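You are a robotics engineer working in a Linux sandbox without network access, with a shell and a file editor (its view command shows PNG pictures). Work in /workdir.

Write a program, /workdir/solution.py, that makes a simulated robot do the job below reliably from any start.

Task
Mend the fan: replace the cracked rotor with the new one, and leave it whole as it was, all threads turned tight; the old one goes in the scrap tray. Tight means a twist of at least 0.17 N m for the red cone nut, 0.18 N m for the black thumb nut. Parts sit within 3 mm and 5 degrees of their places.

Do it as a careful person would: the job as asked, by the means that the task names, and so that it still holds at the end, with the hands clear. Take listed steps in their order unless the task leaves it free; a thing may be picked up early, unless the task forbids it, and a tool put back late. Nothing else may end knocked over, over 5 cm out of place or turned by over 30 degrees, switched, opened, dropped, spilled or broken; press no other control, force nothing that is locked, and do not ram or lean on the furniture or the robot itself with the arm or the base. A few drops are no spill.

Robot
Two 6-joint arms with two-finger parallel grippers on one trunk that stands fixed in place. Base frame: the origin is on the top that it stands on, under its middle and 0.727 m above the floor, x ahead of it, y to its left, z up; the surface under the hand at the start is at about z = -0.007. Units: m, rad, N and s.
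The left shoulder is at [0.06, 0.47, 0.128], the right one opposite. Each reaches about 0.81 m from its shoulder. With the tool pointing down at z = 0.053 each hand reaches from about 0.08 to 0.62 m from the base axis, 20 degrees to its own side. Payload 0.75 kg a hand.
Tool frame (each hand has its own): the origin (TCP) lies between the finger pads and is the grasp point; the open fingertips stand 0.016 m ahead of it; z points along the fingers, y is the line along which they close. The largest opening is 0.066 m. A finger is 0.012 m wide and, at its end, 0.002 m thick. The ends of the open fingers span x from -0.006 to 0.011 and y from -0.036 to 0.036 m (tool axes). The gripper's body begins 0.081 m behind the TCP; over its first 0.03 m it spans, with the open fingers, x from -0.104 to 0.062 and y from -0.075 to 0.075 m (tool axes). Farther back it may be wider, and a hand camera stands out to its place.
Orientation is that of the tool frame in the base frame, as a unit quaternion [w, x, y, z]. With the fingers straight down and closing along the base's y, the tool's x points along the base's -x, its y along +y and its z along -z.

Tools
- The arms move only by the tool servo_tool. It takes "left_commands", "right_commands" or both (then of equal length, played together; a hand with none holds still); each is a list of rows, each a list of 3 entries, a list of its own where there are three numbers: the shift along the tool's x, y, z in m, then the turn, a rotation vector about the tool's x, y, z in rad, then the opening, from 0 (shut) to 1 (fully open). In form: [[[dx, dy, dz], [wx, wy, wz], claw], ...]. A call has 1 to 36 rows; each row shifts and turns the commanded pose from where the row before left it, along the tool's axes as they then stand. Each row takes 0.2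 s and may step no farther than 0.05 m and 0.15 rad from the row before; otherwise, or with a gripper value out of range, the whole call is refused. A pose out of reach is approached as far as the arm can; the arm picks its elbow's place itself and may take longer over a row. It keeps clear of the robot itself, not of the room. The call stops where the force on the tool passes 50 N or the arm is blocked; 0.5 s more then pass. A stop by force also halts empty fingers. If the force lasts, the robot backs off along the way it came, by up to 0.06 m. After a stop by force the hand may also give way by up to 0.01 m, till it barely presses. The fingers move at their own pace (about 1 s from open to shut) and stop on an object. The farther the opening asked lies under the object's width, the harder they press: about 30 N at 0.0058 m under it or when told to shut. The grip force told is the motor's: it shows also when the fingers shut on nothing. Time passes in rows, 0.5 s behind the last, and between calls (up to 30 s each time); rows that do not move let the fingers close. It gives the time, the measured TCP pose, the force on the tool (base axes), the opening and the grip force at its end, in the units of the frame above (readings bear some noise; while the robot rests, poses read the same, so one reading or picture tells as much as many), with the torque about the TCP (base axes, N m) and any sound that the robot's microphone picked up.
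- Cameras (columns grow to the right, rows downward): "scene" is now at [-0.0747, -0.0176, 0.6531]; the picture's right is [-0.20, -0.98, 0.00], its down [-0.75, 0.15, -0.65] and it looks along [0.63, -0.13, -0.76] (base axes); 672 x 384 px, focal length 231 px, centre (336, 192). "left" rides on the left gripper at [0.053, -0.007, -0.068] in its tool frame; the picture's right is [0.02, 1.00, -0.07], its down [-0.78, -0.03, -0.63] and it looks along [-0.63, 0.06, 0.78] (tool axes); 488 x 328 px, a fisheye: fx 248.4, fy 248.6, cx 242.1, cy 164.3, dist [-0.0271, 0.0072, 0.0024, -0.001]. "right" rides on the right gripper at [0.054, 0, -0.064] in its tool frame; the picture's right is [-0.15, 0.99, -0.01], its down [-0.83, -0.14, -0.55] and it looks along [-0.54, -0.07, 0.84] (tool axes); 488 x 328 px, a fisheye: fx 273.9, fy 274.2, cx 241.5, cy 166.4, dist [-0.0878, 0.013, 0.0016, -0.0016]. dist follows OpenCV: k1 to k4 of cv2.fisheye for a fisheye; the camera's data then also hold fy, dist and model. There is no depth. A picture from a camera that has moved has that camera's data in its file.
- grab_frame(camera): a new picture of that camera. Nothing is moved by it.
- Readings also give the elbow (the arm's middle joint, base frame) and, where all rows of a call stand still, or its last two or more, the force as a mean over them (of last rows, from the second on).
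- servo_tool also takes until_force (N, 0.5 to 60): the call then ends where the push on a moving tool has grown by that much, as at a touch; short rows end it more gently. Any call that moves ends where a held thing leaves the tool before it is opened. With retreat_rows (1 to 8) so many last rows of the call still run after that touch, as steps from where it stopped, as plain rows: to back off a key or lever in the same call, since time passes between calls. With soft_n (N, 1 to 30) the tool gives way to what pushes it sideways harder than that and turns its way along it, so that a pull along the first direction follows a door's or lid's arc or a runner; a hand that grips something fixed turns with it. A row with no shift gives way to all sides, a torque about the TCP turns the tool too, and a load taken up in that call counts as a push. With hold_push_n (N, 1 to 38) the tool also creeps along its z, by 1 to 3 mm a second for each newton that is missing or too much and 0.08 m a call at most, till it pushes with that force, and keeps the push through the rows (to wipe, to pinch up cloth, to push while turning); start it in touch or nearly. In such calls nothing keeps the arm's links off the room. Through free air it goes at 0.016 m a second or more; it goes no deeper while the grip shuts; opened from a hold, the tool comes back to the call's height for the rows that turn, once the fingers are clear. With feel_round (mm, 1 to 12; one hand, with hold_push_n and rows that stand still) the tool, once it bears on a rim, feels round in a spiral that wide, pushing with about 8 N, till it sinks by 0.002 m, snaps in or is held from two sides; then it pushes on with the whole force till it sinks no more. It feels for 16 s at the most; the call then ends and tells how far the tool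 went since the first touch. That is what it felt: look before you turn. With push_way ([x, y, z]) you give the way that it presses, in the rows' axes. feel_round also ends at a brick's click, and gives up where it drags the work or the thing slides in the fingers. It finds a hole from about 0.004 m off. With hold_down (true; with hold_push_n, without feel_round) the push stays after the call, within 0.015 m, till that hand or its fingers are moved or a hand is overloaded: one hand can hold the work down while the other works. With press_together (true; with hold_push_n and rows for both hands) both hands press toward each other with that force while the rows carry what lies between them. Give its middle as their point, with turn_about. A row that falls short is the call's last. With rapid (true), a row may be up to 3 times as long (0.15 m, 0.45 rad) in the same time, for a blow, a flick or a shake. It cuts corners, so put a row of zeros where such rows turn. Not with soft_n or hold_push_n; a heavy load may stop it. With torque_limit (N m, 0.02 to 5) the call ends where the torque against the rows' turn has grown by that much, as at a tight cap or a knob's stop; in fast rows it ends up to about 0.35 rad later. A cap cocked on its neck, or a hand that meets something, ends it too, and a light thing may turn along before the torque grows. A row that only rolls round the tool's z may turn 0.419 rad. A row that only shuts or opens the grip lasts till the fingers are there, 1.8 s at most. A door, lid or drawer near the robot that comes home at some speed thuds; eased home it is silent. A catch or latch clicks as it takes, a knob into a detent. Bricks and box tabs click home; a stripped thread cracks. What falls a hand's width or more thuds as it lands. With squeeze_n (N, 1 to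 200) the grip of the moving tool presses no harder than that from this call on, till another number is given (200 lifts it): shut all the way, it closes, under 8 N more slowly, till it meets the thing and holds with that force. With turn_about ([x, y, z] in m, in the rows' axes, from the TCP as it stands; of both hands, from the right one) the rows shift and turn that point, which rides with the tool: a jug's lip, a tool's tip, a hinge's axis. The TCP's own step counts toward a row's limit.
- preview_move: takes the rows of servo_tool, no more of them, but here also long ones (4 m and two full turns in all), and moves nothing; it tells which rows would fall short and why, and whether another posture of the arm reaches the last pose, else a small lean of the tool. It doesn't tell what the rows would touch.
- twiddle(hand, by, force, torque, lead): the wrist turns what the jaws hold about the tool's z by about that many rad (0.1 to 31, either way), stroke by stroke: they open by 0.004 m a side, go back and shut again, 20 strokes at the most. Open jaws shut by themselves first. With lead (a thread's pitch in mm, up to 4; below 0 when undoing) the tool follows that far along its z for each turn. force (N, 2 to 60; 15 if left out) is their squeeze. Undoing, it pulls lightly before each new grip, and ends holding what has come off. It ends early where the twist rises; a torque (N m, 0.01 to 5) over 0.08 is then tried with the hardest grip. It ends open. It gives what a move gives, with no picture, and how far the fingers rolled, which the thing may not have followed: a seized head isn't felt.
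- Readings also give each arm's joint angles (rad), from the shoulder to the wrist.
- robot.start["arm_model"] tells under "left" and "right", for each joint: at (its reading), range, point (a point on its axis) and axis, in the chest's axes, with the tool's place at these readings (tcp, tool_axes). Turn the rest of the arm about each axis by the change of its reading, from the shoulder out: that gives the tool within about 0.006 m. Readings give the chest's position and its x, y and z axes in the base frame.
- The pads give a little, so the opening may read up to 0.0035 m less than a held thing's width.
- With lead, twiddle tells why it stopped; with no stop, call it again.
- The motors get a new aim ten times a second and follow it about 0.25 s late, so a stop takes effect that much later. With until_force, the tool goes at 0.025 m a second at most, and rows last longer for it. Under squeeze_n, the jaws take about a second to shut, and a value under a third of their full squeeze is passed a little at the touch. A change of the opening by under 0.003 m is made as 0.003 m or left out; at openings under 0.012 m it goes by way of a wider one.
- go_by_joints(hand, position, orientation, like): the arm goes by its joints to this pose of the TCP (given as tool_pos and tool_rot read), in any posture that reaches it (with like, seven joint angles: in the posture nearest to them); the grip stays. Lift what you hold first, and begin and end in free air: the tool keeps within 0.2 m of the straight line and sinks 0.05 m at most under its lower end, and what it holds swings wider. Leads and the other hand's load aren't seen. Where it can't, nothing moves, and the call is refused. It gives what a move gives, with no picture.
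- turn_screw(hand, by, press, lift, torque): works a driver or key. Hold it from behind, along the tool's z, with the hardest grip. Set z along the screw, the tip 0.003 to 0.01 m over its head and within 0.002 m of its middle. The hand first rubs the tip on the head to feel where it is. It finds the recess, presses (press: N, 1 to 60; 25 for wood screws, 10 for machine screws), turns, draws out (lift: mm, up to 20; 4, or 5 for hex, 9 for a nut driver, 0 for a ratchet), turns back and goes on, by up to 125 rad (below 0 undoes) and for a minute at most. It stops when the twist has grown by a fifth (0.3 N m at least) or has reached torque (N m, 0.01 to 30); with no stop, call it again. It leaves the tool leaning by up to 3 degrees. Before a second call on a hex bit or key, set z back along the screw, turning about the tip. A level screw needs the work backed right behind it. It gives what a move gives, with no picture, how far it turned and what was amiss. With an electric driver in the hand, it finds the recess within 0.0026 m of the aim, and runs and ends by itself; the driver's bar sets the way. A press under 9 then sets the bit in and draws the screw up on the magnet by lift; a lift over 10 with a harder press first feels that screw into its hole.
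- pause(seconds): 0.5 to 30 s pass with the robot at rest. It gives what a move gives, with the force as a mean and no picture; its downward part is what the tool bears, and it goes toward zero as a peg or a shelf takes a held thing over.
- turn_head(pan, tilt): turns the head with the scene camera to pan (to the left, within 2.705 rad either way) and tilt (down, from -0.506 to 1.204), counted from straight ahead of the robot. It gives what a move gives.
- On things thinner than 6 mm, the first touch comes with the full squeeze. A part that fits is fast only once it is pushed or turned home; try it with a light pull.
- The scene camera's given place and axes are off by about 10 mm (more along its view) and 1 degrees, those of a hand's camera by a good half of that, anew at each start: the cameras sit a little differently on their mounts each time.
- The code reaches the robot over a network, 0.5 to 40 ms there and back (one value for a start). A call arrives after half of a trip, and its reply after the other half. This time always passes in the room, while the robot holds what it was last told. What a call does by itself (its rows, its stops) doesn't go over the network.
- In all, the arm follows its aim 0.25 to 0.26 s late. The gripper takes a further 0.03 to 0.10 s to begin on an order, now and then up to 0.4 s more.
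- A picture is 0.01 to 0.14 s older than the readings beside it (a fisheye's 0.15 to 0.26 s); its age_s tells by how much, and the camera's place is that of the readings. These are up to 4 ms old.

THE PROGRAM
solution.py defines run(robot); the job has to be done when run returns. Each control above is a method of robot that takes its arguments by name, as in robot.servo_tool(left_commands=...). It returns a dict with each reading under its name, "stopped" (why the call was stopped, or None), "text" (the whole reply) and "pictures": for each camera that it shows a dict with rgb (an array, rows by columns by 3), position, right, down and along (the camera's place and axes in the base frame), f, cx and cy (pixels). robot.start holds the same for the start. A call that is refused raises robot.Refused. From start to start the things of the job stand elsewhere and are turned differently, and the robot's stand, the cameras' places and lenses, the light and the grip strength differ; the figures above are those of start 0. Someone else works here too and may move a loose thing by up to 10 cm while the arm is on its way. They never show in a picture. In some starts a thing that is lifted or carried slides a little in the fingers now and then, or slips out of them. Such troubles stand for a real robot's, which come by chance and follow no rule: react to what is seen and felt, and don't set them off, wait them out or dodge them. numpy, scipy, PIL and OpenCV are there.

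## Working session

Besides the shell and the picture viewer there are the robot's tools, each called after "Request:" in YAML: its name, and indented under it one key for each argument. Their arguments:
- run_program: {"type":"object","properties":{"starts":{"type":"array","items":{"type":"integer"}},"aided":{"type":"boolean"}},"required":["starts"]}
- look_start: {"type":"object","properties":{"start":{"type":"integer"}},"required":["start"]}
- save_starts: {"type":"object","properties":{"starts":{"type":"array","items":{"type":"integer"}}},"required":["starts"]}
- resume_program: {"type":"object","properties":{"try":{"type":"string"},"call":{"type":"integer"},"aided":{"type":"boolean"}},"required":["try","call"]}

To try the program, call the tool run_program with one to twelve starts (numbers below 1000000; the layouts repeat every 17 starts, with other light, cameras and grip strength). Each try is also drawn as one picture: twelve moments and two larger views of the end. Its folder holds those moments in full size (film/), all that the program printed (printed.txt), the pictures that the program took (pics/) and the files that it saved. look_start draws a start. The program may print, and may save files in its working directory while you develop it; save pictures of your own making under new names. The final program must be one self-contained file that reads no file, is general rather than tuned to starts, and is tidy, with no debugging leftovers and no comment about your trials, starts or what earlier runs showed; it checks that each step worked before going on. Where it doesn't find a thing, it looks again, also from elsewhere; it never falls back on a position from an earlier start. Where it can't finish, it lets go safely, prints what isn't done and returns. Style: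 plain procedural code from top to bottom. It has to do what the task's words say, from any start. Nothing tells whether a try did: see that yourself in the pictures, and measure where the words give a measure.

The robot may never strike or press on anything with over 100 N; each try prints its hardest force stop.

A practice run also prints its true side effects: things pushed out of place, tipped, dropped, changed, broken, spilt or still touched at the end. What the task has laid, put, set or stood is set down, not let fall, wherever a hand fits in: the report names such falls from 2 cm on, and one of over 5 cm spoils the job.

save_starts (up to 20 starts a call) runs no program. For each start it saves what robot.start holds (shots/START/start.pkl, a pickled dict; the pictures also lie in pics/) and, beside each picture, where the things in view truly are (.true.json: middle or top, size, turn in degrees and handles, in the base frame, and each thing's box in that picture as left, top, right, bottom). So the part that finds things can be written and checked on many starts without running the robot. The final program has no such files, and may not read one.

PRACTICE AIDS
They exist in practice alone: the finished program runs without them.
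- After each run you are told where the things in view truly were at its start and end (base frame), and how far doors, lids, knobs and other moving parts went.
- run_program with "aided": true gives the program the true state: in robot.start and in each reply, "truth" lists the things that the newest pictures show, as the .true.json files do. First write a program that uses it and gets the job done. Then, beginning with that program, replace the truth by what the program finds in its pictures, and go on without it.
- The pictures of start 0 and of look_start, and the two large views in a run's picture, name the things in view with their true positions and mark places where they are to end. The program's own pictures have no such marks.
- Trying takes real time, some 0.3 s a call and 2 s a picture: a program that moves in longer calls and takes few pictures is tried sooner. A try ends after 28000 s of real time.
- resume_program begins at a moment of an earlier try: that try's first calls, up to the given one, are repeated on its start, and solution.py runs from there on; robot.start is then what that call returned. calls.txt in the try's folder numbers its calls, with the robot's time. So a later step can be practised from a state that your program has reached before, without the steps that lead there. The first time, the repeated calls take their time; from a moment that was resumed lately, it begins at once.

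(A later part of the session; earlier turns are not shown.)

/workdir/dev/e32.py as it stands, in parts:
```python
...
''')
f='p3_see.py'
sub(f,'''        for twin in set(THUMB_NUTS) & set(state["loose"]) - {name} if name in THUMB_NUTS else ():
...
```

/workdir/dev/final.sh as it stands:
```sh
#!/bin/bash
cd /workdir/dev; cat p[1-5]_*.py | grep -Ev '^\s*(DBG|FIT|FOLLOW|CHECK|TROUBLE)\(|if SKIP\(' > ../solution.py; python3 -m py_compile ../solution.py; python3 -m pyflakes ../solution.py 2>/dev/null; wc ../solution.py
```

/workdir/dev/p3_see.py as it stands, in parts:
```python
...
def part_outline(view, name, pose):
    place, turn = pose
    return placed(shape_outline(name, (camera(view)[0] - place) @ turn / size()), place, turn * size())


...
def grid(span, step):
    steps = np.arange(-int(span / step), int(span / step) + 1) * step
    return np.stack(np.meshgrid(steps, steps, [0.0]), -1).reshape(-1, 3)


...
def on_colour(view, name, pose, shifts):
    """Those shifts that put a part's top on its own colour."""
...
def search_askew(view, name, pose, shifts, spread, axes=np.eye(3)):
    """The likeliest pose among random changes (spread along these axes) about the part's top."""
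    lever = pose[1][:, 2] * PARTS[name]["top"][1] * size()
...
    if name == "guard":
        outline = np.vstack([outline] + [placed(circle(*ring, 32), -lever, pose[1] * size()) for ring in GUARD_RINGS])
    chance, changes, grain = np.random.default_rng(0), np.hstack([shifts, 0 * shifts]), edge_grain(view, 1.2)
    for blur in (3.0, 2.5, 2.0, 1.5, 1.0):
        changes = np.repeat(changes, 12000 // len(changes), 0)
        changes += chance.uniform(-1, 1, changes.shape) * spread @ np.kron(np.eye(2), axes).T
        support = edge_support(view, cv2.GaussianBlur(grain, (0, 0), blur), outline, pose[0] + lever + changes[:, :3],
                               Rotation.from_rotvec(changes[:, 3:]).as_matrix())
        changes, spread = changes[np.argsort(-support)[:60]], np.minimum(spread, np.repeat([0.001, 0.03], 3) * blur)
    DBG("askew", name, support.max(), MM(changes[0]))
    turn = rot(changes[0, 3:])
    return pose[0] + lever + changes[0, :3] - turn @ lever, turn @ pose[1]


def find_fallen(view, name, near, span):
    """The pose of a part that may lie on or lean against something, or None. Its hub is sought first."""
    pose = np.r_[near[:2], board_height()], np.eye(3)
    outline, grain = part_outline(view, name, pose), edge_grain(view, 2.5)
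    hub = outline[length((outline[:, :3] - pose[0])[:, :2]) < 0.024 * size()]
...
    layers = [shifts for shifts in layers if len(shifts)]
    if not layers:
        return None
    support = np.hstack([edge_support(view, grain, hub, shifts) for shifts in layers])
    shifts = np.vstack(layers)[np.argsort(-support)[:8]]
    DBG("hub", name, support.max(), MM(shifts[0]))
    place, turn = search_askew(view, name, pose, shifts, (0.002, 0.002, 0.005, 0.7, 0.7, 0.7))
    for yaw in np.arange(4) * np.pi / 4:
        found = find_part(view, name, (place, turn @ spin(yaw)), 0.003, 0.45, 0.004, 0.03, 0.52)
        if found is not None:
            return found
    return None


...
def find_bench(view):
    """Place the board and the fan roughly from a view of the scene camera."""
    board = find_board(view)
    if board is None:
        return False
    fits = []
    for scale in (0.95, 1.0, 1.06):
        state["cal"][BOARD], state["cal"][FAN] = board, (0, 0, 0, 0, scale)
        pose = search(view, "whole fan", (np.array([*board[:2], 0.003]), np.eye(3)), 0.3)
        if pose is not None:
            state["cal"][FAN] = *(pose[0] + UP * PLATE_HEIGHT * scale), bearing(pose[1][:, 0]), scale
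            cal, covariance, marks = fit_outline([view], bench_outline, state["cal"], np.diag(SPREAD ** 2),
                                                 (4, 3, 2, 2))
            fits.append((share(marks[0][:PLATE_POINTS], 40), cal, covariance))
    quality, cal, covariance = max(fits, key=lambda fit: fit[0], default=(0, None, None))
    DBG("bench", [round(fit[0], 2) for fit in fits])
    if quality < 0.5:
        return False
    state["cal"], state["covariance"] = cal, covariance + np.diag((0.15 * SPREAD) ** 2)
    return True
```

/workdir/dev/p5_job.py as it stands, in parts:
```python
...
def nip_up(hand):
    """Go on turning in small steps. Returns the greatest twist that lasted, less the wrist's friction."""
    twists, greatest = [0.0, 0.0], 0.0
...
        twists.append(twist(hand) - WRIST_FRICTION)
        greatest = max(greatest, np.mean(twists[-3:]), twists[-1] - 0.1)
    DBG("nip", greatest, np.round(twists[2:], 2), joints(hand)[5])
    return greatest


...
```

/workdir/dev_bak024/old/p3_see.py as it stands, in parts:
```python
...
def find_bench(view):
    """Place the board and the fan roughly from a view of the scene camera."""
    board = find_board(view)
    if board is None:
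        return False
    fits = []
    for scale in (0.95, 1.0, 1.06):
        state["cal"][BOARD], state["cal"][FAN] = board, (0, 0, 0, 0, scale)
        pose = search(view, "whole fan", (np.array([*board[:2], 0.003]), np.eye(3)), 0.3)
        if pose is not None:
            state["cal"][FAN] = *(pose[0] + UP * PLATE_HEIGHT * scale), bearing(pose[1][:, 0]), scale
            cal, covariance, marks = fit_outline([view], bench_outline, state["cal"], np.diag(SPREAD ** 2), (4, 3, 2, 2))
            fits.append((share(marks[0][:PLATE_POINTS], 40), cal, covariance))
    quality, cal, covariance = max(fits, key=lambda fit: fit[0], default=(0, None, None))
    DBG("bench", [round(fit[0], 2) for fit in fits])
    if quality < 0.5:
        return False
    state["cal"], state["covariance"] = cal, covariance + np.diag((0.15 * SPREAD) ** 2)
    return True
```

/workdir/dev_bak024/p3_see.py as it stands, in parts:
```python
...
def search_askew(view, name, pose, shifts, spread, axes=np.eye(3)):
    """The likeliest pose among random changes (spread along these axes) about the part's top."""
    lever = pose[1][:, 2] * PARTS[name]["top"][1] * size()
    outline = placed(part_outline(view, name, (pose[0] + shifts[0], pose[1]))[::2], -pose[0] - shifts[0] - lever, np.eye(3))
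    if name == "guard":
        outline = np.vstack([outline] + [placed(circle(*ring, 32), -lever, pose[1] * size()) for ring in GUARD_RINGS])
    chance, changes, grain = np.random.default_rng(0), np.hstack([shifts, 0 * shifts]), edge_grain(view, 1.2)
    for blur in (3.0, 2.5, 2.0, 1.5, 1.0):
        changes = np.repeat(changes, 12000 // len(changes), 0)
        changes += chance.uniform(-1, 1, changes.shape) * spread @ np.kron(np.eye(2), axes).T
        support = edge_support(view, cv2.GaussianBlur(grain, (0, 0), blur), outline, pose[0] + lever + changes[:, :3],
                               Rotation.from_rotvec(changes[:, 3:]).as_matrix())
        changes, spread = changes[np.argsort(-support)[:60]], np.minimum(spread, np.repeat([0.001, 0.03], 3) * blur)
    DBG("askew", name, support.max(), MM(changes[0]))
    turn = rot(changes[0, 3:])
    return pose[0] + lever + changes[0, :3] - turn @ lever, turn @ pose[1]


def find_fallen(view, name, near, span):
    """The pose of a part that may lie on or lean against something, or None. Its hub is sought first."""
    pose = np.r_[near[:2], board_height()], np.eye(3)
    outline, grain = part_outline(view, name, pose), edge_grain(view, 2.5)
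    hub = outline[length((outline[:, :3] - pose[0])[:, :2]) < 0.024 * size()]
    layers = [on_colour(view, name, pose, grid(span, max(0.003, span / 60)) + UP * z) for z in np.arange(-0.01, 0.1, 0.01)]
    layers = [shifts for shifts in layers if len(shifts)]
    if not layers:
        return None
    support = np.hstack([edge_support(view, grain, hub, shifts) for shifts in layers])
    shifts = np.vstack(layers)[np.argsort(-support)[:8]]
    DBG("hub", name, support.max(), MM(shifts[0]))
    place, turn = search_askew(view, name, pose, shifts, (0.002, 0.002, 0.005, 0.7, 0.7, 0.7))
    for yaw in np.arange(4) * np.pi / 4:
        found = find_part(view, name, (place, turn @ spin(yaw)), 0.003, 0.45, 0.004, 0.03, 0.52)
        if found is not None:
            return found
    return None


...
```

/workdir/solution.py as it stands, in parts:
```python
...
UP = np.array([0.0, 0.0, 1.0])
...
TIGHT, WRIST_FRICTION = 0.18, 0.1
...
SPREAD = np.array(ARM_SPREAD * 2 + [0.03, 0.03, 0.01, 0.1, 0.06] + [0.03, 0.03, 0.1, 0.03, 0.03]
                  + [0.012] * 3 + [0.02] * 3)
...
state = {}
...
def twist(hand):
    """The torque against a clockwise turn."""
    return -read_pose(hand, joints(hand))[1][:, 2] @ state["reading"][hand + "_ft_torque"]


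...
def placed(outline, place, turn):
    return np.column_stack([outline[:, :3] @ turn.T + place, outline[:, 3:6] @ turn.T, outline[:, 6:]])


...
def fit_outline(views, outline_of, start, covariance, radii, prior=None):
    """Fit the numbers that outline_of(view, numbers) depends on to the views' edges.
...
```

```bash
cd /workdir/dev; cat p4_handle.py
```

```text
def track_fan(view, shift=0.002, swing=0.02, start=None):
    """Measure anew where the fan stands and where the hand is. Tells whether the view shows it there."""
    cal, drift = state["cal"].copy(), np.zeros(len(SPREAD))
    drift[FAN], drift[ARM[view["name"]]][9:12] = (shift, shift, 0.0, swing, 0.0), 0.0005
    if start is not None:
        cal[FAN][[0, 1, 3]] = *start[0][:2], bearing(start[1][:, 0])
    cal, covariance, marks = fit_outline([view], bench_outline, cal, state["covariance"] + np.diag(drift ** 2),
                                         (12, 8, 5, 3, 2))
    sides = [share(side) for side in marks[0][:PLATE_POINTS].reshape(4, -1)]
    DBG("track", view["n"], start is not None, np.round(sides, 2), share(marks[0][:PLATE_POINTS], 20), np.nansum(marks[0][:PLATE_POINTS]), share(marks[0][PLATE_POINTS:]), MM(cal[FAN] - state["cal"][FAN]), MM(true_pose(view["name"], view["joints"], cal)[0] - true_pose(view["name"], view["joints"])[0]), TT("exhaust fan frame"))
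    both_ways = min(max(sides[::2]), max(sides[1::2])) > 0.55
    if share(marks[0][:PLATE_POINTS], 20) < 0.55 or (shift > 0.002 and not both_ways):
        return False
    state["cal"], state["covariance"] = cal, covariance
    return True


def without(view, name, pose):
    """The view with this part blanked out."""
    clear = view["clear"].copy()
    middle = pixels_of(view, pose[0] + pose[1][:, 2] * PARTS[name]["tips"])
    for pixel in pixels_of(view, part_outline(view, name, pose)[:, :3]):
        cv2.line(clear, middle.astype(int).tolist(), pixel.astype(int).tolist(), 0, 16)
    return dict(view, clear=clear)


# ---------------------------------------------------------------- handling the parts

def rest_place(hand):
    return np.array([0.27, 0.36 * SIDE[hand], 0.24])


def safe_height():
    """The height at which a hand, with what it carries, clears the fan and what lies on it."""
    return max([fan_centre()[2]] + [place[2] for place, _ in state["loose"].values()]) + 0.075 * size()


def rise(hand):
    at, axes = tool(hand)
    if at[2] < safe_height() - 0.008:
        move(hand, np.r_[at[:2], safe_height()], axes, step=0.015, learn=0)


def park(hand):
    rise(hand)
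    move(hand, rest_place(hand), attitude(-0.5 * SIDE[hand]), step=0.04)
    reset_aim(hand)


def travel(hand, place, turn):
    """Go to a pose; unless it is close by, pass over everything on the board."""
    at, axes = tool(hand)
    if length((place - at)[:2]) > 0.015 or length(rot_vector(axes.T @ turn)) > 0.4:
        rise(hand)
        if place[2] < safe_height() - 0.008:
            move(hand, within_reach(hand, np.r_[place[:2], safe_height()], turn), turn)
    move(hand, place, turn, step=np.clip(length(place - tool(hand)[0]) / 4, 0.005, 0.025), rest=1)


def look_at(hand, place, height=0.0, swing=0.0):
    """A view of a place from this far above the safe height."""
    yaw, eye = outward(hand, place) + swing, np.r_[place[:2], safe_height() + height]
    eye -= heading(yaw) * 0.3 * max(0.0, eye[2] - place[2] - 0.08)
    travel(hand, within_reach(hand, eye, attitude(yaw)), attitude(yaw))
    return check_hold(hand) if hand in state["held"] else take_view(hand)


LOOKS = ((0.0, 0.0), (0.06, 0.9), (0.06, -0.9), (0.08, 2.2), (0.08, -2.2))


def locate_fan(hand):
    for height, swing in LOOKS[:3]:
        view = look_at(hand, fan_centre(), height, swing)
        if track_fan(view, 0.005, 0.05):
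            return
        pose = search(view, "fan", (fan_centre() - UP * PLATE_HEIGHT * size(), spin(fan_yaw())), 0.11)
        if pose is not None and track_fan(view, 0.01, 0.1, pose):
            return
    raise Trouble("the fan is not in sight")


def find_loose(view, name, span):
    """Update the pose of a part that lies about. Tells whether the view shows it."""
    place, turn = state["loose"][name]
    if span > 0.05:
        place, turn = np.r_[place[:2], ground(place)], spin(bearing(turn[:, 0]))
    may_lean = name in ROTORS + ("guard",) and view["name"] != "scene"
    height, tilt = (0.005, 0.1) if may_lean else (0.001, 0.005)
    pose = find_part(view, name, (place, turn), span, 25 * span, height, tilt, 0.6 if span > 0.015 else 0.5)
    if pose is None and may_lean and span > 0.05:
        pose = find_fallen(view, name, place, span)
    DBG("loose", name, view["n"], pose and MM(pose[0]), pose and MM(pose[0][2] - board_height()), pose and np.degrees(pose[1][:2, 2]), TP(name, pose))
    if pose is not None:
        state["loose"][name] = pose
    return pose is not None


def locate(hand, name):
    """Find a part that lies about: where it last was, else around there, else anywhere."""
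    for _ in range(2):
        for height, swing in LOOKS:
            view = look_at(hand, state["loose"][name][0], height, swing)
            if find_loose(view, name, 0.02) or find_loose(view, name, 0.13 + height):
                return
        park(hand)
        find_loose(take_view("scene"), name, 0.35)
    raise Trouble("the %s is not in sight" % name)


def grip_point(name, pose, above=0.0):
    return pose[0] + pose[1][:, 2] * (PARTS[name]["tips"] * size() + TIP + above)


def grasp_pose(hand, name, pose, above=0.0):
    """The tool's pose with a part in the middle of the pads; on the guard, an ear is to either side."""
    place, turn = pose
    yaw = outward(hand, place)
    if name == "guard":
        yaw += wrap(bearing(turn[:, 1]) - yaw, np.pi)
    axes = rot(np.cross(UP, turn[:, 2])) @ attitude(yaw)
    return grip_point(name, pose, above) - axes[:, 0] * FINGER_MIDDLE, axes


def open_for(hand, name, then=()):
    set_jaws(hand, min(PARTS[name]["width"] * size() + 0.018, 0.06 * size()), then)


def has_width(hand, name):
    return abs(width(hand) - PARTS[name]["width"] * size()) < 0.003


def grip(hand, name, then=()):
    """Touch the part softly, then squeeze."""
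    set_jaws(hand, PARTS[name]["width"] * size())
    set_jaws(hand, 0.0, then)
    DBG("grip", name, MM(width(hand) - PARTS[name]["width"] * size()), wrench(hand))
    if not has_width(hand, name):
        raise Trouble("the %s hand missed the %s" % (hand, name))


def note_held(hand, name, pose):
    place, turn = tool(hand)
    state["held"][hand] = name, (pose[0] - place) @ turn * [1, 0, 1], turn.T @ pose[1]
    state["loose"].pop(name, None)


def held_pose(hand):
    (place, turn), (_, offset, axes) = tool(hand), state["held"][hand]
    return place + turn @ offset, turn @ axes


def check_hold(hand):
    """Measure how the part sits in the fingers now. Returns the view with the part blanked out."""
    name, view = state["held"][hand][0], take_view(hand)
    if not has_width(hand, name):
        raise Trouble("the %s slipped" % name)
    place, turn, _ = true_pose(hand, view["joints"])
    before = place + turn @ state["held"][hand][1], turn @ state["held"][hand][2]
    spread = np.array([0.001, 0.0003, 0.001, 0.003, 0.01, 0.02])
    pose, quality = fit_part(view, name, before, spread, (12, 8, 5, 3, 2), turn)
    for tilt, enough in ((0.04, 0.7), (0.6, 0.62)):
        if quality < enough:
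            slack = (0.01, 0.001, 0.009, 0.02, tilt, 0.65 if name in ROTORS else 0.04)
            slid = search_askew(view, name, before, turn[None, :, 2] * 0.003, slack, turn)
            slid, slid_quality = fit_part(view, name, slid, spread * 4, (5, 3, 2), turn)
            if slid_quality > quality + 0.05:
                pose, quality = slid, slid_quality
    DBG("hold", name, int("slid" in locals()), quality, MM((pose[0] - place) @ turn), "was", MM(state["held"][hand][1]), np.degrees((turn.T @ pose[1])[:2, 2]), TP(name, pose))
    if quality > 0.45:
        state["held"][hand] = name, (pose[0] - place) @ turn, turn.T @ pose[1]
    return without(view, name, held_pose(hand))


def tool_for(hand, pose, above=0.0):
    """The tool's pose that brings the held part to this pose, with the wrist rolled the least."""
    name, offset, axes = state["held"][hand]
    turn, sides = pose[1] @ axes.T, PARTS[name]["sides"]
    rolled = wrap(outward(hand, pose[0]) - bearing(-turn[:, 0]))
    turn = spin(rolled - wrap(rolled, 2 * np.pi / sides) if sides else rolled) @ turn
    return pose[0] - turn @ offset + UP * above, turn


def upright(hand):
    """The tool's attitude with its present roll, but straight down."""
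    return attitude(bearing(-tool(hand)[1][:, 0]))


def pick_up(hand, name, pose):
    """Grip the part that lies between the fingers and lift it, gently at first."""
    grip(hand, name)
    at, axes = tool(hand)
    note_held(hand, name, pose)
    move(hand, at + UP * 0.02, axes, step=0.005, learn=0)
    DBG("pull", MM(tool(hand)[0] - at), wrench(hand))
    if tool(hand)[0][2] - at[2] < 0.009 or state["reading"][hand + "_wrist_force"][2] < -10:
        move(hand, at, axes, step=0.005, learn=0)
        let_go(hand, name)
        if length((pose[0] - seat(name)[0])[:2]) > 0.004:
            state["loose"][name] = pose
        raise Trouble("the %s is still fast" % name)
    rise(hand)
    if tilt_of(axes) > 0.1:
        move(hand, tool(hand)[0], upright(hand))
    reset_aim(hand)


def fetch(hand, name):
    """Pick up a part that lies about."""
    open_for(hand, name)
    for _ in range(4):
        locate(hand, name)
        travel(hand, *grasp_pose(hand, name, state["loose"][name], 0.035))
        before = state["loose"][name][0]
        if find_loose(take_view(hand), name, 0.012) and length(state["loose"][name][0] - before) < 0.012:
            lower(hand, *grasp_pose(hand, name, state["loose"][name]), within=0.001, height=0.0012)
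            pick_up(hand, name, state["loose"][name])
            return
    raise Trouble("the %s doesn't stay where it was seen" % name)


def let_go(hand, name):
    """Open the hand and draw it up off the part."""
    state["held"].pop(hand, None)
    open_for(hand, name)
    reset_aim(hand)
    at, axes = tool(hand)
    move(hand, at - axes[:, 2] * 0.035, axes, step=0.01, rest=1, learn=0)


def put_down(hand, pose):
    """Set the held part down and see that it lies there."""
    travel(hand, *tool_for(hand, pose, 0.03))
    check_hold(hand)
    lower(hand, *tool_for(hand, pose, 0.003), within=0.002)
    move(hand, *tool_for(hand, pose, -0.003), step=0.004, learn=0)
    DBG("down", MM(held_pose(hand)[0] - pose[0]), wrench(hand))
    hold = state["held"][hand]
    name = hold[0]
    state["loose"][name] = held_pose(hand)
    let_go(hand, name)
    if find_loose(take_view(hand), name, 0.02):
        return
    set_jaws(hand, 0.0)
    if has_width(hand, name):
        state["held"][hand] = hold
        del state["loose"][name]
        raise Trouble("the %s clings to a finger" % name)
    open_for(hand, name)
    locate(hand, name)


def room_at(name, points):
    """By how much a part at these points would be clear of the fan and the other parts."""
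    needed = max(PARTS[name]["radius"] * size(), 0.035)
    gaps = [length((points - place)[..., :2]) - 0.115 * size() - max(needed, 0.075)
            for place in np.linspace(fan_centre(), work_place(), 5)]
    for other, (place, turn) in state["loose"].items():
        if other != name:
            distance = np.linalg.norm(((points - place) @ turn)[..., :2], 6 if other == "tray" else 2, -1)
            gaps.append(distance - PARTS[other]["radius"] * size() - needed)
    return np.min(gaps, axis=0)


def free_spot(hand, name, wish):
    """The place next to the wished one where the part lies flat and clear of all else."""
    points, radius = grid(0.2, 0.005) + wish, PARTS[name]["radius"] * size()
    inside, reach = inside_board(points), length((points - shoulder(hand))[:, :2])
    room = room_at(name, points)
    cost = length(points - wish) + 10 * np.maximum(0.015 - room, 0) + 0.5 * (room < 0.005) + 0.2 * (inside < 0)
    cost += (inside < max(0.025, 0.5 * radius)) & (inside > -0.02 - radius)
    cost += (points[:, 0] + radius > state["cal"][BOARD][0] + 0.165) | (inside < 0) & (np.abs(points[:, 1]) > 0.25)
    cost += (reach < 0.18) | (reach > 0.52)
    spot = points[cost.argmin()]
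    return np.r_[spot[:2], ground(spot)]


def aside_pose(hand):
    """Where the held part can wait."""
    name, wish = state["held"][hand][0], held_pose(hand)[0]
    if name in ASIDE:
        wish = np.array([state["cal"][BOARD][0], 0.0, 0.0]) + ASIDE[name]
    spot = free_spot(hand, name, wish)
    return spot, spin(outward(hand, spot) + np.pi / 2)
```

```bash
cd /workdir/dev; cat p5_job.py
```

```text
# ---------------------------------------------------------------- the fan as a whole

def work_place():
    """Where both hands reach the fan."""
    middle = state["cal"][BOARD][0]
    return np.array([np.clip(0.30, middle - 0.058, middle + 0.058), 0.02, fan_centre()[2]])


def hub_pose(swing, above=0.0):
    """The tool's pose on the guard's hub, with each finger midway between two spokes."""
    yaw = outward("left", fan_centre()) - swing / 2
    turn = attitude(yaw + wrap(fan_yaw() + np.pi / 8 - yaw, np.pi / 4))
    return fan_centre() + UP * (PARTS["hub"]["tips"] * size() + TIP + above) - turn[:, 0] * FINGER_MIDDLE, turn


def walk_fan(shift, swing):
    """The fan is too heavy to lift and tips when dragged, so twist it to and fro as it slides."""
    hand = "left"
    travel(hand, *hub_pose(swing, 0.04))
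    if not track_fan(take_view(hand)):
        return
    lower(hand, *hub_pose(swing, 0.012), within=0.001)
    at, axes = hub_pose(swing)
    lower(hand, at, axes, within=0.0015, height=0.0015)
    grip(hand, "hub")
    count = int(length(shift) / 0.007 + abs(swing) / 0.5) + 1
    path = [joints(hand)]
    for i, part in enumerate(np.minimum(np.arange(1, count + 5) / count, 1.0)):
        turn = spin(swing * part + 0.1 * min(3, count + 3 - i) * (-1) ** i) @ axes
        path.append(solve_joints(hand, at + shift * part + (axes - turn)[:, 0] * FINGER_MIDDLE, turn, q=path[-1]))
        if path[-1] is None:
            raise Trouble("the fan's way is out of reach")
    try:
        follow(hand, path[1:], learn=0)
    finally:
        now, now_axes = tool(hand)
        state["cal"][FAN][[0, 1, 3]] += *(now - at)[:2], bearing((now_axes @ axes.T)[:, 0])
    open_for(hand, "hub")


def shift_fan(place, yaw):
    release_fan()
    open_for("left", "hub")
    for within in (0.008, 0.008, 0.012, 0.016, 0.025):
        locate_fan("left")
        shift, swing = (place - fan_centre()) * [1, 1, 0], wrap(yaw - fan_yaw())
        DBG("fan off", MM(shift), MM(swing))
        if length(shift) < within and abs(swing) < 8 * within:
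            return
        walk_fan(shift, swing)
    raise Trouble("the fan doesn't get to its place")


def hold_fan():
    """Press the fan onto the board with the right hand, which leans clear of the left one."""
    if state["holding"]:
        return
    hand = "right"
    if length(tool(hand)[0] - rest_place(hand)) > 0.05:
        park(hand)
    locate_fan("left")
    aside = fan_centre() + [0.0, 0.1, 0.1]
    move("left", aside, attitude(outward("left", aside)))
    spot = fan_centre() + heading(fan_yaw() - np.pi / 4) * 0.108 * size()
    turn = attitude(outward(hand, spot) + 0.3, 1.08) @ spin(np.pi / 2)
    place = spot - turn[:, 2] * TIP
    set_jaws(hand, 0.0)
    swing_to(hand, solve_joints(hand, place + UP * 0.07 - turn[:, 2] * 0.04, turn))
    state["holding"] = True
    move(hand, place + UP * 0.025, turn)
    move(hand, place + UP * 0.004, turn, step=0.008)
    DBG("hold fan", MM(tool(hand)[0] - place), wrench(hand), joints(hand))
    servo(hand, still(10), hold_push_n=6, hold_down=True, push_way=(turn.T @ -UP).tolist())
    DBG("held fan", MM(tool(hand)[0] - place), wrench(hand), extra(state["reading"]))
    if length(tool(hand)[0] - place) > 0.015:
        raise Trouble("the right hand missed the fan's corner")


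def release_fan():
    if state["holding"]:
        hand = "right"
        servo(hand, [(tool(hand)[1].T @ UP * 0.02, np.zeros(3))] * 4)
        swing_to(hand, solve_joints(hand, rest_place(hand), attitude(0.5)))
        state["holding"] = False


# ---------------------------------------------------------------- threads

def on_pin(name):
    """The pose of a part on the fan, as far up its thread as it was last seen."""
    place, turn = seat(name)
    return place + UP * state["risen"].get(name, 0.0), turn


def regrip(name, place, way):
    """Open, roll the wrist back for a stroke this way (1 tightens) and centre it on the nut as seen."""
    hand, guess = "left", (place, np.eye(3))
    open_for(hand, name, roll(joints(hand)[5] - way * STROKE / 2) + still(1))
    view = take_view(hand)
    threaded = place[2] - seat(name)[0][2] < PARTS[name]["thread"] - 0.0015
    for span, least in ((0.004, 0.68), (0.012 if threaded else 0.005, 0.68), (0.004, 0.35)):
        pose = find_part(view, name, guess, span, height=0.0005, tilt=0.002, least=least)
        DBG("nut", name, span, least, pose and MM(pose[0] - seat(name)[0]), pose and MM(tool(hand)[0] - grip_point(name, pose)), TP(name, pose))
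        if pose is not None:
            state["risen"][name] = pose[0][2] - seat(name)[0][2]
            settle(hand, grip_point(name, pose, 0.0015), upright(hand), within=0.0015, height=0.0025)
            return pose[0]
    if not threaded:  # A free nut may have gone along with a finger.
        state["loose"][name] = np.r_[place[:2], board_height()], np.eye(3)
        pick_up(hand, name, guess)
    raise Trouble("the %s is not in its place between the fingers" % name)


def unscrew(name):
    """Turn a nut past the end of its thread, seeing that it rises as it should. Returns its pose."""
    place, turned, thread = on_pin(name)[0], state["risen"].get(name, 0.0), PARTS[name]["thread"]
    for _ in range(18):
        place = regrip(name, place, -1)
        risen = state["risen"][name]
        grip("left", name, roll(-STROKE, -LEAD * (risen < thread - LEAD)))
        place = place + UP * np.clip(thread - risen, 0.0, LEAD)
        turned = min(turned, risen + 0.0015) + LEAD
        if turned > thread + LEAD:
            return regrip(name, place, 0), np.eye(3)
    raise Trouble("the %s doesn't come off its thread" % name)


def nip_up(hand):
    """Go on turning in small steps. Returns the greatest twist that lasted, less the wrist's friction."""
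    twists, greatest = [0.0, 0.0], 0.0
    while greatest < TIGHT + 0.12 and len(twists) < 16 and joints(hand)[5] > -2.95:
        servo(hand, roll(np.clip((0.55 - twist(hand)) / 8, 0.015, 0.06)))
        twists.append(twist(hand) - WRIST_FRICTION)
        greatest = max(greatest, np.mean(twists[-3:]), twists[-1] - 0.1)
    DBG("nip", greatest, np.round(twists[2:], 2), joints(hand)[5])
    return greatest


def screw_on(name):
    """Run a nut down in long strokes, then tighten it, with a margin if the grip allows."""
    hand, place, margin = "left", on_pin(name)[0], 0.06
    for _ in range(18):
        place = regrip(name, place, 1)
        gap = state["risen"][name]
        grip(hand, name)
        if name not in state["snug"]:
            reading = servo(hand, roll(STROKE - 0.3, LEAD, 0.41 if gap > 0.002 else 0.15), torque_limit=0.12)
            DBG("stroke", twist(hand), joints(hand)[5], wrench(hand), extra(reading))
            place = place - UP * np.clip(gap, 0.0, LEAD)
            if not has_width(hand, name) or (not reading["stopped"] and twist(hand) < 0.25):
                continue
        reached = nip_up(hand)
        if reached > TIGHT / 2:
            state["snug"].add(name)
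            if reached > TIGHT + margin:
                return
            margin /= 2
        else:
            state["snug"].discard(name)
    raise Trouble("the %s doesn't get tight" % name)


# ---------------------------------------------------------------- the steps of the job

def begin(the_robot):
    global robot
    robot = the_robot
    start = robot.start
    state.clear()
    state.update(reading=start, model=start["arm_model"], chest=np.array(start["chest position"]),
                 cal=np.zeros(len(SPREAD)), covariance=np.diag(SPREAD ** 2),
                 claw={}, aim={}, lag={}, given_mount={}, loose={}, held={}, risen={}, snug=set(), holding=False)
    for hand in HANDS:
        state["claw"][hand], state["lag"][hand] = 1.0, SAG + np.outer([-1, 1], PLAY)
        guess_aim(hand)
        place, turn, _ = read_pose(hand, np.array(start["arm_model"][hand]["at"])[JOINTS])
        eye, axes = given_pose(start["pictures"][hand])
        state["given_mount"][hand] = turn.T @ (eye - place), turn.T @ axes
    state["mount"] = dict(state["given_mount"])


def check_cameras():
    for hand in HANDS:
        park(hand)
    for hand in HANDS:
        calibrate_mount(hand)


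def survey():
    """Find the board, the fan, the new rotor and the tray, and calibrate both arms on the fan."""
    for hand in HANDS:
        park(hand)
    for head in (None, (0.0, 1.0), (0.25, 0.85), (-0.25, 1.1)):
        if head:
            state["reading"] = robot.turn_head(pan=head[0], tilt=head[1])
        state["cal"] = np.zeros(len(SPREAD))
        scene = take_view("scene")
        if find_bench(scene):
            break
    else:
        raise Trouble("the fan is not in sight")
    views = calibrate_arm("left")
    park("left")
    calibrate_arm("right")
    supports = []
    for _ in range(2):
        state["cal"][FAN][3] = wrap(fan_yaw() + np.pi / 2 - WORK_YAW, np.pi) + WORK_YAW
        supports.append((sum(likeness(view, name, seat(name)) for view in views for name in THUMB_NUTS), fan_yaw()))
    state["cal"][FAN][3] = max(supports)[1]
    state["home"] = fan_centre(), fan_yaw()
    DBG("diagonal", supports)
    for name in ("new rotor", "tray"):
        state["loose"][name] = np.r_[state["cal"][BOARD][:2] - [0.0, 0.2], board_height()], np.eye(3)
        find_loose(scene, name, 0.35)


def make_room(name):
    """Lay the new rotor aside if it is in the way of the fan."""
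    hand = "right"
    locate(hand, name)
    if room_at(name, state["loose"][name][0]) < 0:
        fetch(hand, name)
        put_down(hand, aside_pose(hand))
    park(hand)


def bring_fan():
    shift_fan(work_place(), WORK_YAW)


def return_fan():
    shift_fan(*state["home"])


def sight_seat(hand, name):
    """Measure the fan from right above a part's seat, with the hand open for that part."""
    open_for(hand, name)
    travel(hand, *grasp_pose(hand, name, seat(name), 0.04))
    if not track_fan(take_view(hand)):
        locate_fan(hand)
        travel(hand, *grasp_pose(hand, name, seat(name), 0.04))


def reach_for(hand, name):
    """Put the open fingers round a part that sits on the fan."""
    sight_seat(hand, name)
    lower(hand, *grasp_pose(hand, name, on_pin(name), PARTS[name]["thread"] / 3), within=0.001, height=0.0012)


def take_off(hand, name):
    """Free a part from the fan and lift it clear of its pin."""
    reach_for(hand, name)
    pose = seat(name)
    if PARTS[name]["thread"]:
        pose = unscrew(name)
        lower(hand, *grasp_pose(hand, name, pose), within=0.001, height=0.0012)
    elif name in ROTORS:
        pose = find_part(take_view(hand), name, pose, 0.003) or pose
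    pick_up(hand, name, pose)


def lay_aside(name):
    """Take a part off and set it on the board."""
    hand = "left"
    if name in state["loose"]:
        open_for(hand, name)
        locate(hand, name)
        if room_at(name, state["loose"][name][0]) > 0:
            park(hand)
            return
        fetch(hand, name)
    else:
        hold_fan()
        take_off(hand, name)
    put_down(hand, aside_pose(hand))


def scrap(name):
    hand = "right"
    release_fan()
    open_for(hand, name)
    locate(hand, "tray")
    (fetch if name in state["loose"] else take_off)(hand, name)
    travel(hand, *tool_for(hand, state["loose"]["tray"], 0.04))
    if likeness(check_hold(hand), "tray", state["loose"]["tray"]) < 0.3:
        park(hand)
        find_loose(take_view("scene"), "tray", 0.2)
    place, turn = state["loose"]["tray"]
    put_down(hand, (place + UP * TRAY_FLOOR * size(), turn))
    locate(hand, "tray")
    if length(state["loose"][name][0] - state["loose"]["tray"][0]) > 0.015:
        raise Trouble("the %s is not in the tray" % name)


def sink(hand, name, place, turn):
    """Lower a part along its pin, feeling round where a bore bears on a rim. Tells whether it went down."""
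    entry, rest = PARTS[name]["entry"] * size(), PARTS[name]["thread"]
    for height in np.linspace(entry, rest - 0.002, int((entry - rest) / 0.008) + 2)[1:]:
        if tool(hand)[0][2] - place[2] < height + 0.001:
            continue
        move(hand, place + UP * height, turn, step=0.003, learn=0)
        DBG("slide", MM(height), MM(tool(hand)[0] - place), wrench(hand))
        before = tool(hand)[0][2]
        if before - place[2] > height + 0.005:
            if name == "guard":
                return False
            servo(hand, still(5), hold_push_n=5, feel_round=4)
            DBG("felt", MM(tool(hand)[0] - place), wrench(hand), extra(state["reading"]))
            sunk = before - tool(hand)[0][2]
            reset_aim(hand)
            DBG("eased", MM(tool(hand)[0] - place), wrench(hand))
            if sunk < 0.0025:
                return False
    return True


def slide_on(hand, name):
    """Lead the held part onto its pin, as far as it goes without turning."""
    entry = PARTS[name]["entry"] * size()
    for aside in [np.zeros(3)] + [heading(angle) * 0.0015 for angle in np.arange(5) * 0.8 * np.pi]:
        for above in (0.025, 0.009):
            travel(hand, *tool_for(hand, seat(name), entry + above))
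            view = check_hold(hand)
            if tilt_of(state["held"][hand][2]) > 0.15:
                raise Trouble("the %s has tilted in the fingers" % name)
            if name != "guard":
                track_fan(view)
        place, turn = tool_for(hand, seat(name))
        move(hand, place + aside + UP * (entry + 0.003), turn, step=0.003)
        settle(hand, place + aside + UP * (entry + 0.003), turn, within=0.0005, height=0.0015)
        if sink(hand, name, place + aside, turn):
            return
    raise Trouble("the %s doesn't go onto its pin" % name)


def check_seated(hand, name):
    """See that a part sits level on its seat."""
    for above, swing in ((0.0, 0.0), (0.03, 0.0), (0.0, 0.5)):
        if above or swing:
            move(hand, tool(hand)[0] + UP * above, spin(swing) @ grasp_pose(hand, name, seat(name))[1], rest=1)
        view = take_view(hand)
        track_fan(view)
        place, turn = seat(name)
        pose = find_part(view, name, (place, turn), 0.005, 0.1 if name == "guard" else np.pi,
                         height=0.003, tilt=0.002 if PARTS[name]["thread"] else 0.05)
        DBG("seated", name, pose and MM(pose[0] - place), pose and np.degrees(pose[1][:2, 2]), pose and np.degrees(wrap(bearing(turn.T @ pose[1][:, 0]), np.pi)), TP(name, pose))
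        if pose is not None and length(pose[0] - place) < 0.003 and tilt_of(pose[1]) < 0.05:
            if name != "guard" or abs(pose[1][:, 0] @ turn[:, 1]) < 0.03:
                return
    if not PARTS[name]["thread"]:
        state["loose"][name] = pose or seat(name)
    raise Trouble("the %s is not on its seat" % name)


def fit(name):
    """Put a part on the fan, and tighten it if it is a nut."""
    hand = "right" if name in ROTORS else "left"
    if hand == "left":
        hold_fan()
    if name == "guard":
        sight_seat(hand, name)
    if name in state["loose"]:
        fetch(hand, name)
        depth = state["held"][hand][1][2]
        check_hold(hand)
        if state["held"][hand][1][2] > depth + 0.004 or tilt_of(state["held"][hand][2]) > 0.15:
            raise Trouble("the %s has slid in the fingers" % name)
        slide_on(hand, name)
        del state["held"][hand]
        state["risen"][name] = PARTS[name]["thread"]
    else:
        reach_for(hand, name)
    if PARTS[name]["thread"]:
        screw_on(name)
    let_go(hand, name)
    check_seated(hand, name)


def clear_hands():
    release_fan()
    for hand in HANDS:
        park(hand)


def note_lost(hand):
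    """Expect a part that has slipped out on its pin if it was over that, else on the ground."""
    (place, turn), name = held_pose(hand), state["held"].pop(hand)[0]
    pin = seat(name)[0] + UP * PARTS[name]["thread"]
    state["loose"][name] = np.r_[place[:2], pin[2] if length((place - pin)[:2]) < 0.012 else ground(place)], turn


def recover():
    """After a mishap: note what was lost, draw empty hands clear, and set down what is still held."""
    release_fan()
    for hand in HANDS:
        if hand in state["held"] and not has_width(hand, state["held"][hand][0]):
            note_lost(hand)
        if hand not in state["held"]:
            set_jaws(hand, width(hand) + 0.012 * (state["claw"][hand] == 0))
            reset_aim(hand)
            rise(hand)
    for hand in list(state["held"]):
        reset_aim(hand)
        put_down(hand, aside_pose(hand))


def attempt(step, *names):
    """Do a step, sorting out mishaps in between. Returns what went wrong if it can't be done."""
    mishap = None
    for _ in range(5):
        try:
            if mishap:
                recover()
            CHECK(step.__name__, *names)
            step(*names)
            return None
        except (Trouble, robot.Refused, np.linalg.LinAlgError) as trouble:
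            mishap = trouble
            TROUBLE(trouble)
    return mishap


STEPS = [
    ("checking the hands' cameras", check_cameras),
    ("finding the fan", survey),
    ("making room for the fan", make_room, "new rotor"),
    ("bringing the fan within reach of both hands", bring_fan),
    ("taking off the near thumb nut", lay_aside, "near thumb nut"),
    ("taking off the far thumb nut", lay_aside, "far thumb nut"),
    ("taking off the guard", lay_aside, "guard"),
    ("taking off the cone nut", lay_aside, "cone nut"),
    ("putting the old rotor in the scrap tray", scrap, "old rotor"),
    ("fitting the new rotor", fit, "new rotor"),
    ("tightening the cone nut", fit, "cone nut"),
    ("fitting the guard", fit, "guard"),
    ("tightening the far thumb nut", fit, "far thumb nut"),
    ("tightening the near thumb nut", fit, "near thumb nut"),
    ("putting the fan back", return_fan),
    ("clearing the hands", clear_hands),
]


def run(the_robot):
    begin(the_robot)
    for number, (what, step, *names) in enumerate(STEPS):
        if SKIP(number): continue
        mishap = attempt(step, *names)
        if mishap:
            attempt(recover)
            attempt(clear_hands)
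            print("Stopped at %s: %s." % (what, mishap))
            print("Not done: %s." % "; ".join(later[0] for later in STEPS[number:]))
            return
    print("The fan has its new rotor, its nuts are tight, and the old rotor is in the scrap tray.")
```

```bash
cd /workdir/dev; python3 - <<'E'
import re
p='p5_job.py'; s=open(p).read()
s=s.replace("len(twists) < 16 and","len(twists) < 18 and")
s=s.replace("np.clip((0.55 - twist(hand)) / 8, 0.015, 0.06)","np.clip((0.52 - twist(hand)) / 10, 0.018, 0.05)")
old='''            if reached > TIGHT + margin:
                return
'''
new='''            if reached > TIGHT + margin:
                print("The %s is tight, at %.2f N m." % (name, reached))
                return
'''
if old in s: s=s.replace(old,new)
open(p,'w').write(s)
p='p3_see.py'; s=open(p).read()
s=s.replace('''    outline = placed(part_outline(view, name, (pose[0] + shifts[0], pose[1]))[::2], -pose[0] - shifts[0] - lever, np.eye(3))
''','''    outline = part_outline(view, name, (pose[0] + shifts[0], pose[1]))[::2]
    outline = placed(outline, -pose[0] - shifts[0] - lever, np.eye(3))
''')
s=s.replace('''    layers = [on_colour(view, name, pose, grid(span, max(0.003, span / 60)) + UP * z) for z in np.arange(-0.01, 0.1, 0.01)]
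''','''    shifts = grid(span, max(0.003, span / 60))
    layers = [on_colour(view, name, pose, shifts + UP * z) for z in np.arange(-0.01, 0.1, 0.01)]
''')
s=s.replace('''            cal, covariance, marks = fit_outline([view], bench_outline, state["cal"], np.diag(SPREAD ** 2), (4, 3, 2, 2))
''','''            cal, covariance, marks = fit_outline([view], bench_outline, state["cal"], np.diag(SPREAD ** 2),
                                                 (4, 3, 2, 2))
''')
open(p,'w').write(s)
E
./final.sh; awk 'length>120{print FILENAME": "FNR": "length}' ../solution.py; grep -n "DBG\|SKIP\|TROUBLE\|CHECK\|truth\|open(" ../solution.py; grep -n "def nip_up" -A32 ../solution.py
python3 - <<'E'
import ast,re
src=open('/workdir/solution.py').read()
t=ast.parse(src)
names=[n.name for n in t.body if isinstance(n,(ast.FunctionDef,ast.ClassDef))]
for n in t.body:
    if isinstance(n,ast.Assign):
        for x in n.targets:
            names+= [y.id for y in ast.walk(x) if isinstance(y,ast.Name)]
for n in names:
    if len(re.findall(r'\b%s\b'%n,src))<2: print('unused',n)
for f in ast.walk(t):
    if isinstance(f,ast.FunctionDef):
        st={y.id for y in ast.walk(f) if isinstance(y,ast.Name) and isinstance(y.ctx,ast.Store)}|{a.arg for a in f.args.args}
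        ld={y.id for y in ast.walk(f) if isinstance(y,ast.Name) and isinstance(y.ctx,ast.Load)}
        u=st-ld-{'_'}
        if u: print(f.name,u)
E
```

```text
 1599  8680 68684 ../solution.py
1282:def nip_up(hand):
1283-    """Go on turning in small steps. Returns the greatest twist that lasted, less the wrist's friction."""
1284-    twists, greatest = [0.0, 0.0], 0.0
1285-    while greatest < TIGHT + 0.12 and len(twists) < 18 and joints(hand)[5] > -2.95:
1286-        servo(hand, roll(np.clip((0.52 - twist(hand)) / 10, 0.018, 0.05)))
1287-        twists.append(twist(hand) - WRIST_FRICTION)
1288-        greatest = max(greatest, np.mean(twists[-3:]), twists[-1] - 0.1)
1289-    return greatest
1290-
1291-
1292-def screw_on(name):
1293-    """Run a nut down in long strokes, then tighten it, with a margin if the grip allows."""
1294-    hand, place, margin = "left", on_pin(name)[0], 0.06
1295-    for _ in range(18):
1296-        place = regrip(name, place, 1)
1297-        gap = state["risen"][name]
1298-        grip(hand, name)
1299-        if name not in state["snug"]:
1300-            reading = servo(hand, roll(STROKE - 0.3, LEAD, 0.41 if gap > 0.002 else 0.15), torque_limit=0.12)
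1301-            place = place - UP * np.clip(gap, 0.0, LEAD)
1302-            if not has_width(hand, name) or (not reading["stopped"] and twist(hand) < 0.25):
1303-                continue
1304-        reached = nip_up(hand)
1305-        if reached > TIGHT / 2:
1306-            state["snug"].add(name)
1307-            if reached > TIGHT + margin:
1308-                print("The %s is tight, at %.2f N m." % (name, reached))
1309-                return
1310-            margin /= 2
1311-        else:
1312-            state["snug"].discard(name)
1313-    raise Trouble("the %s doesn't get tight" % name)
1314-
```

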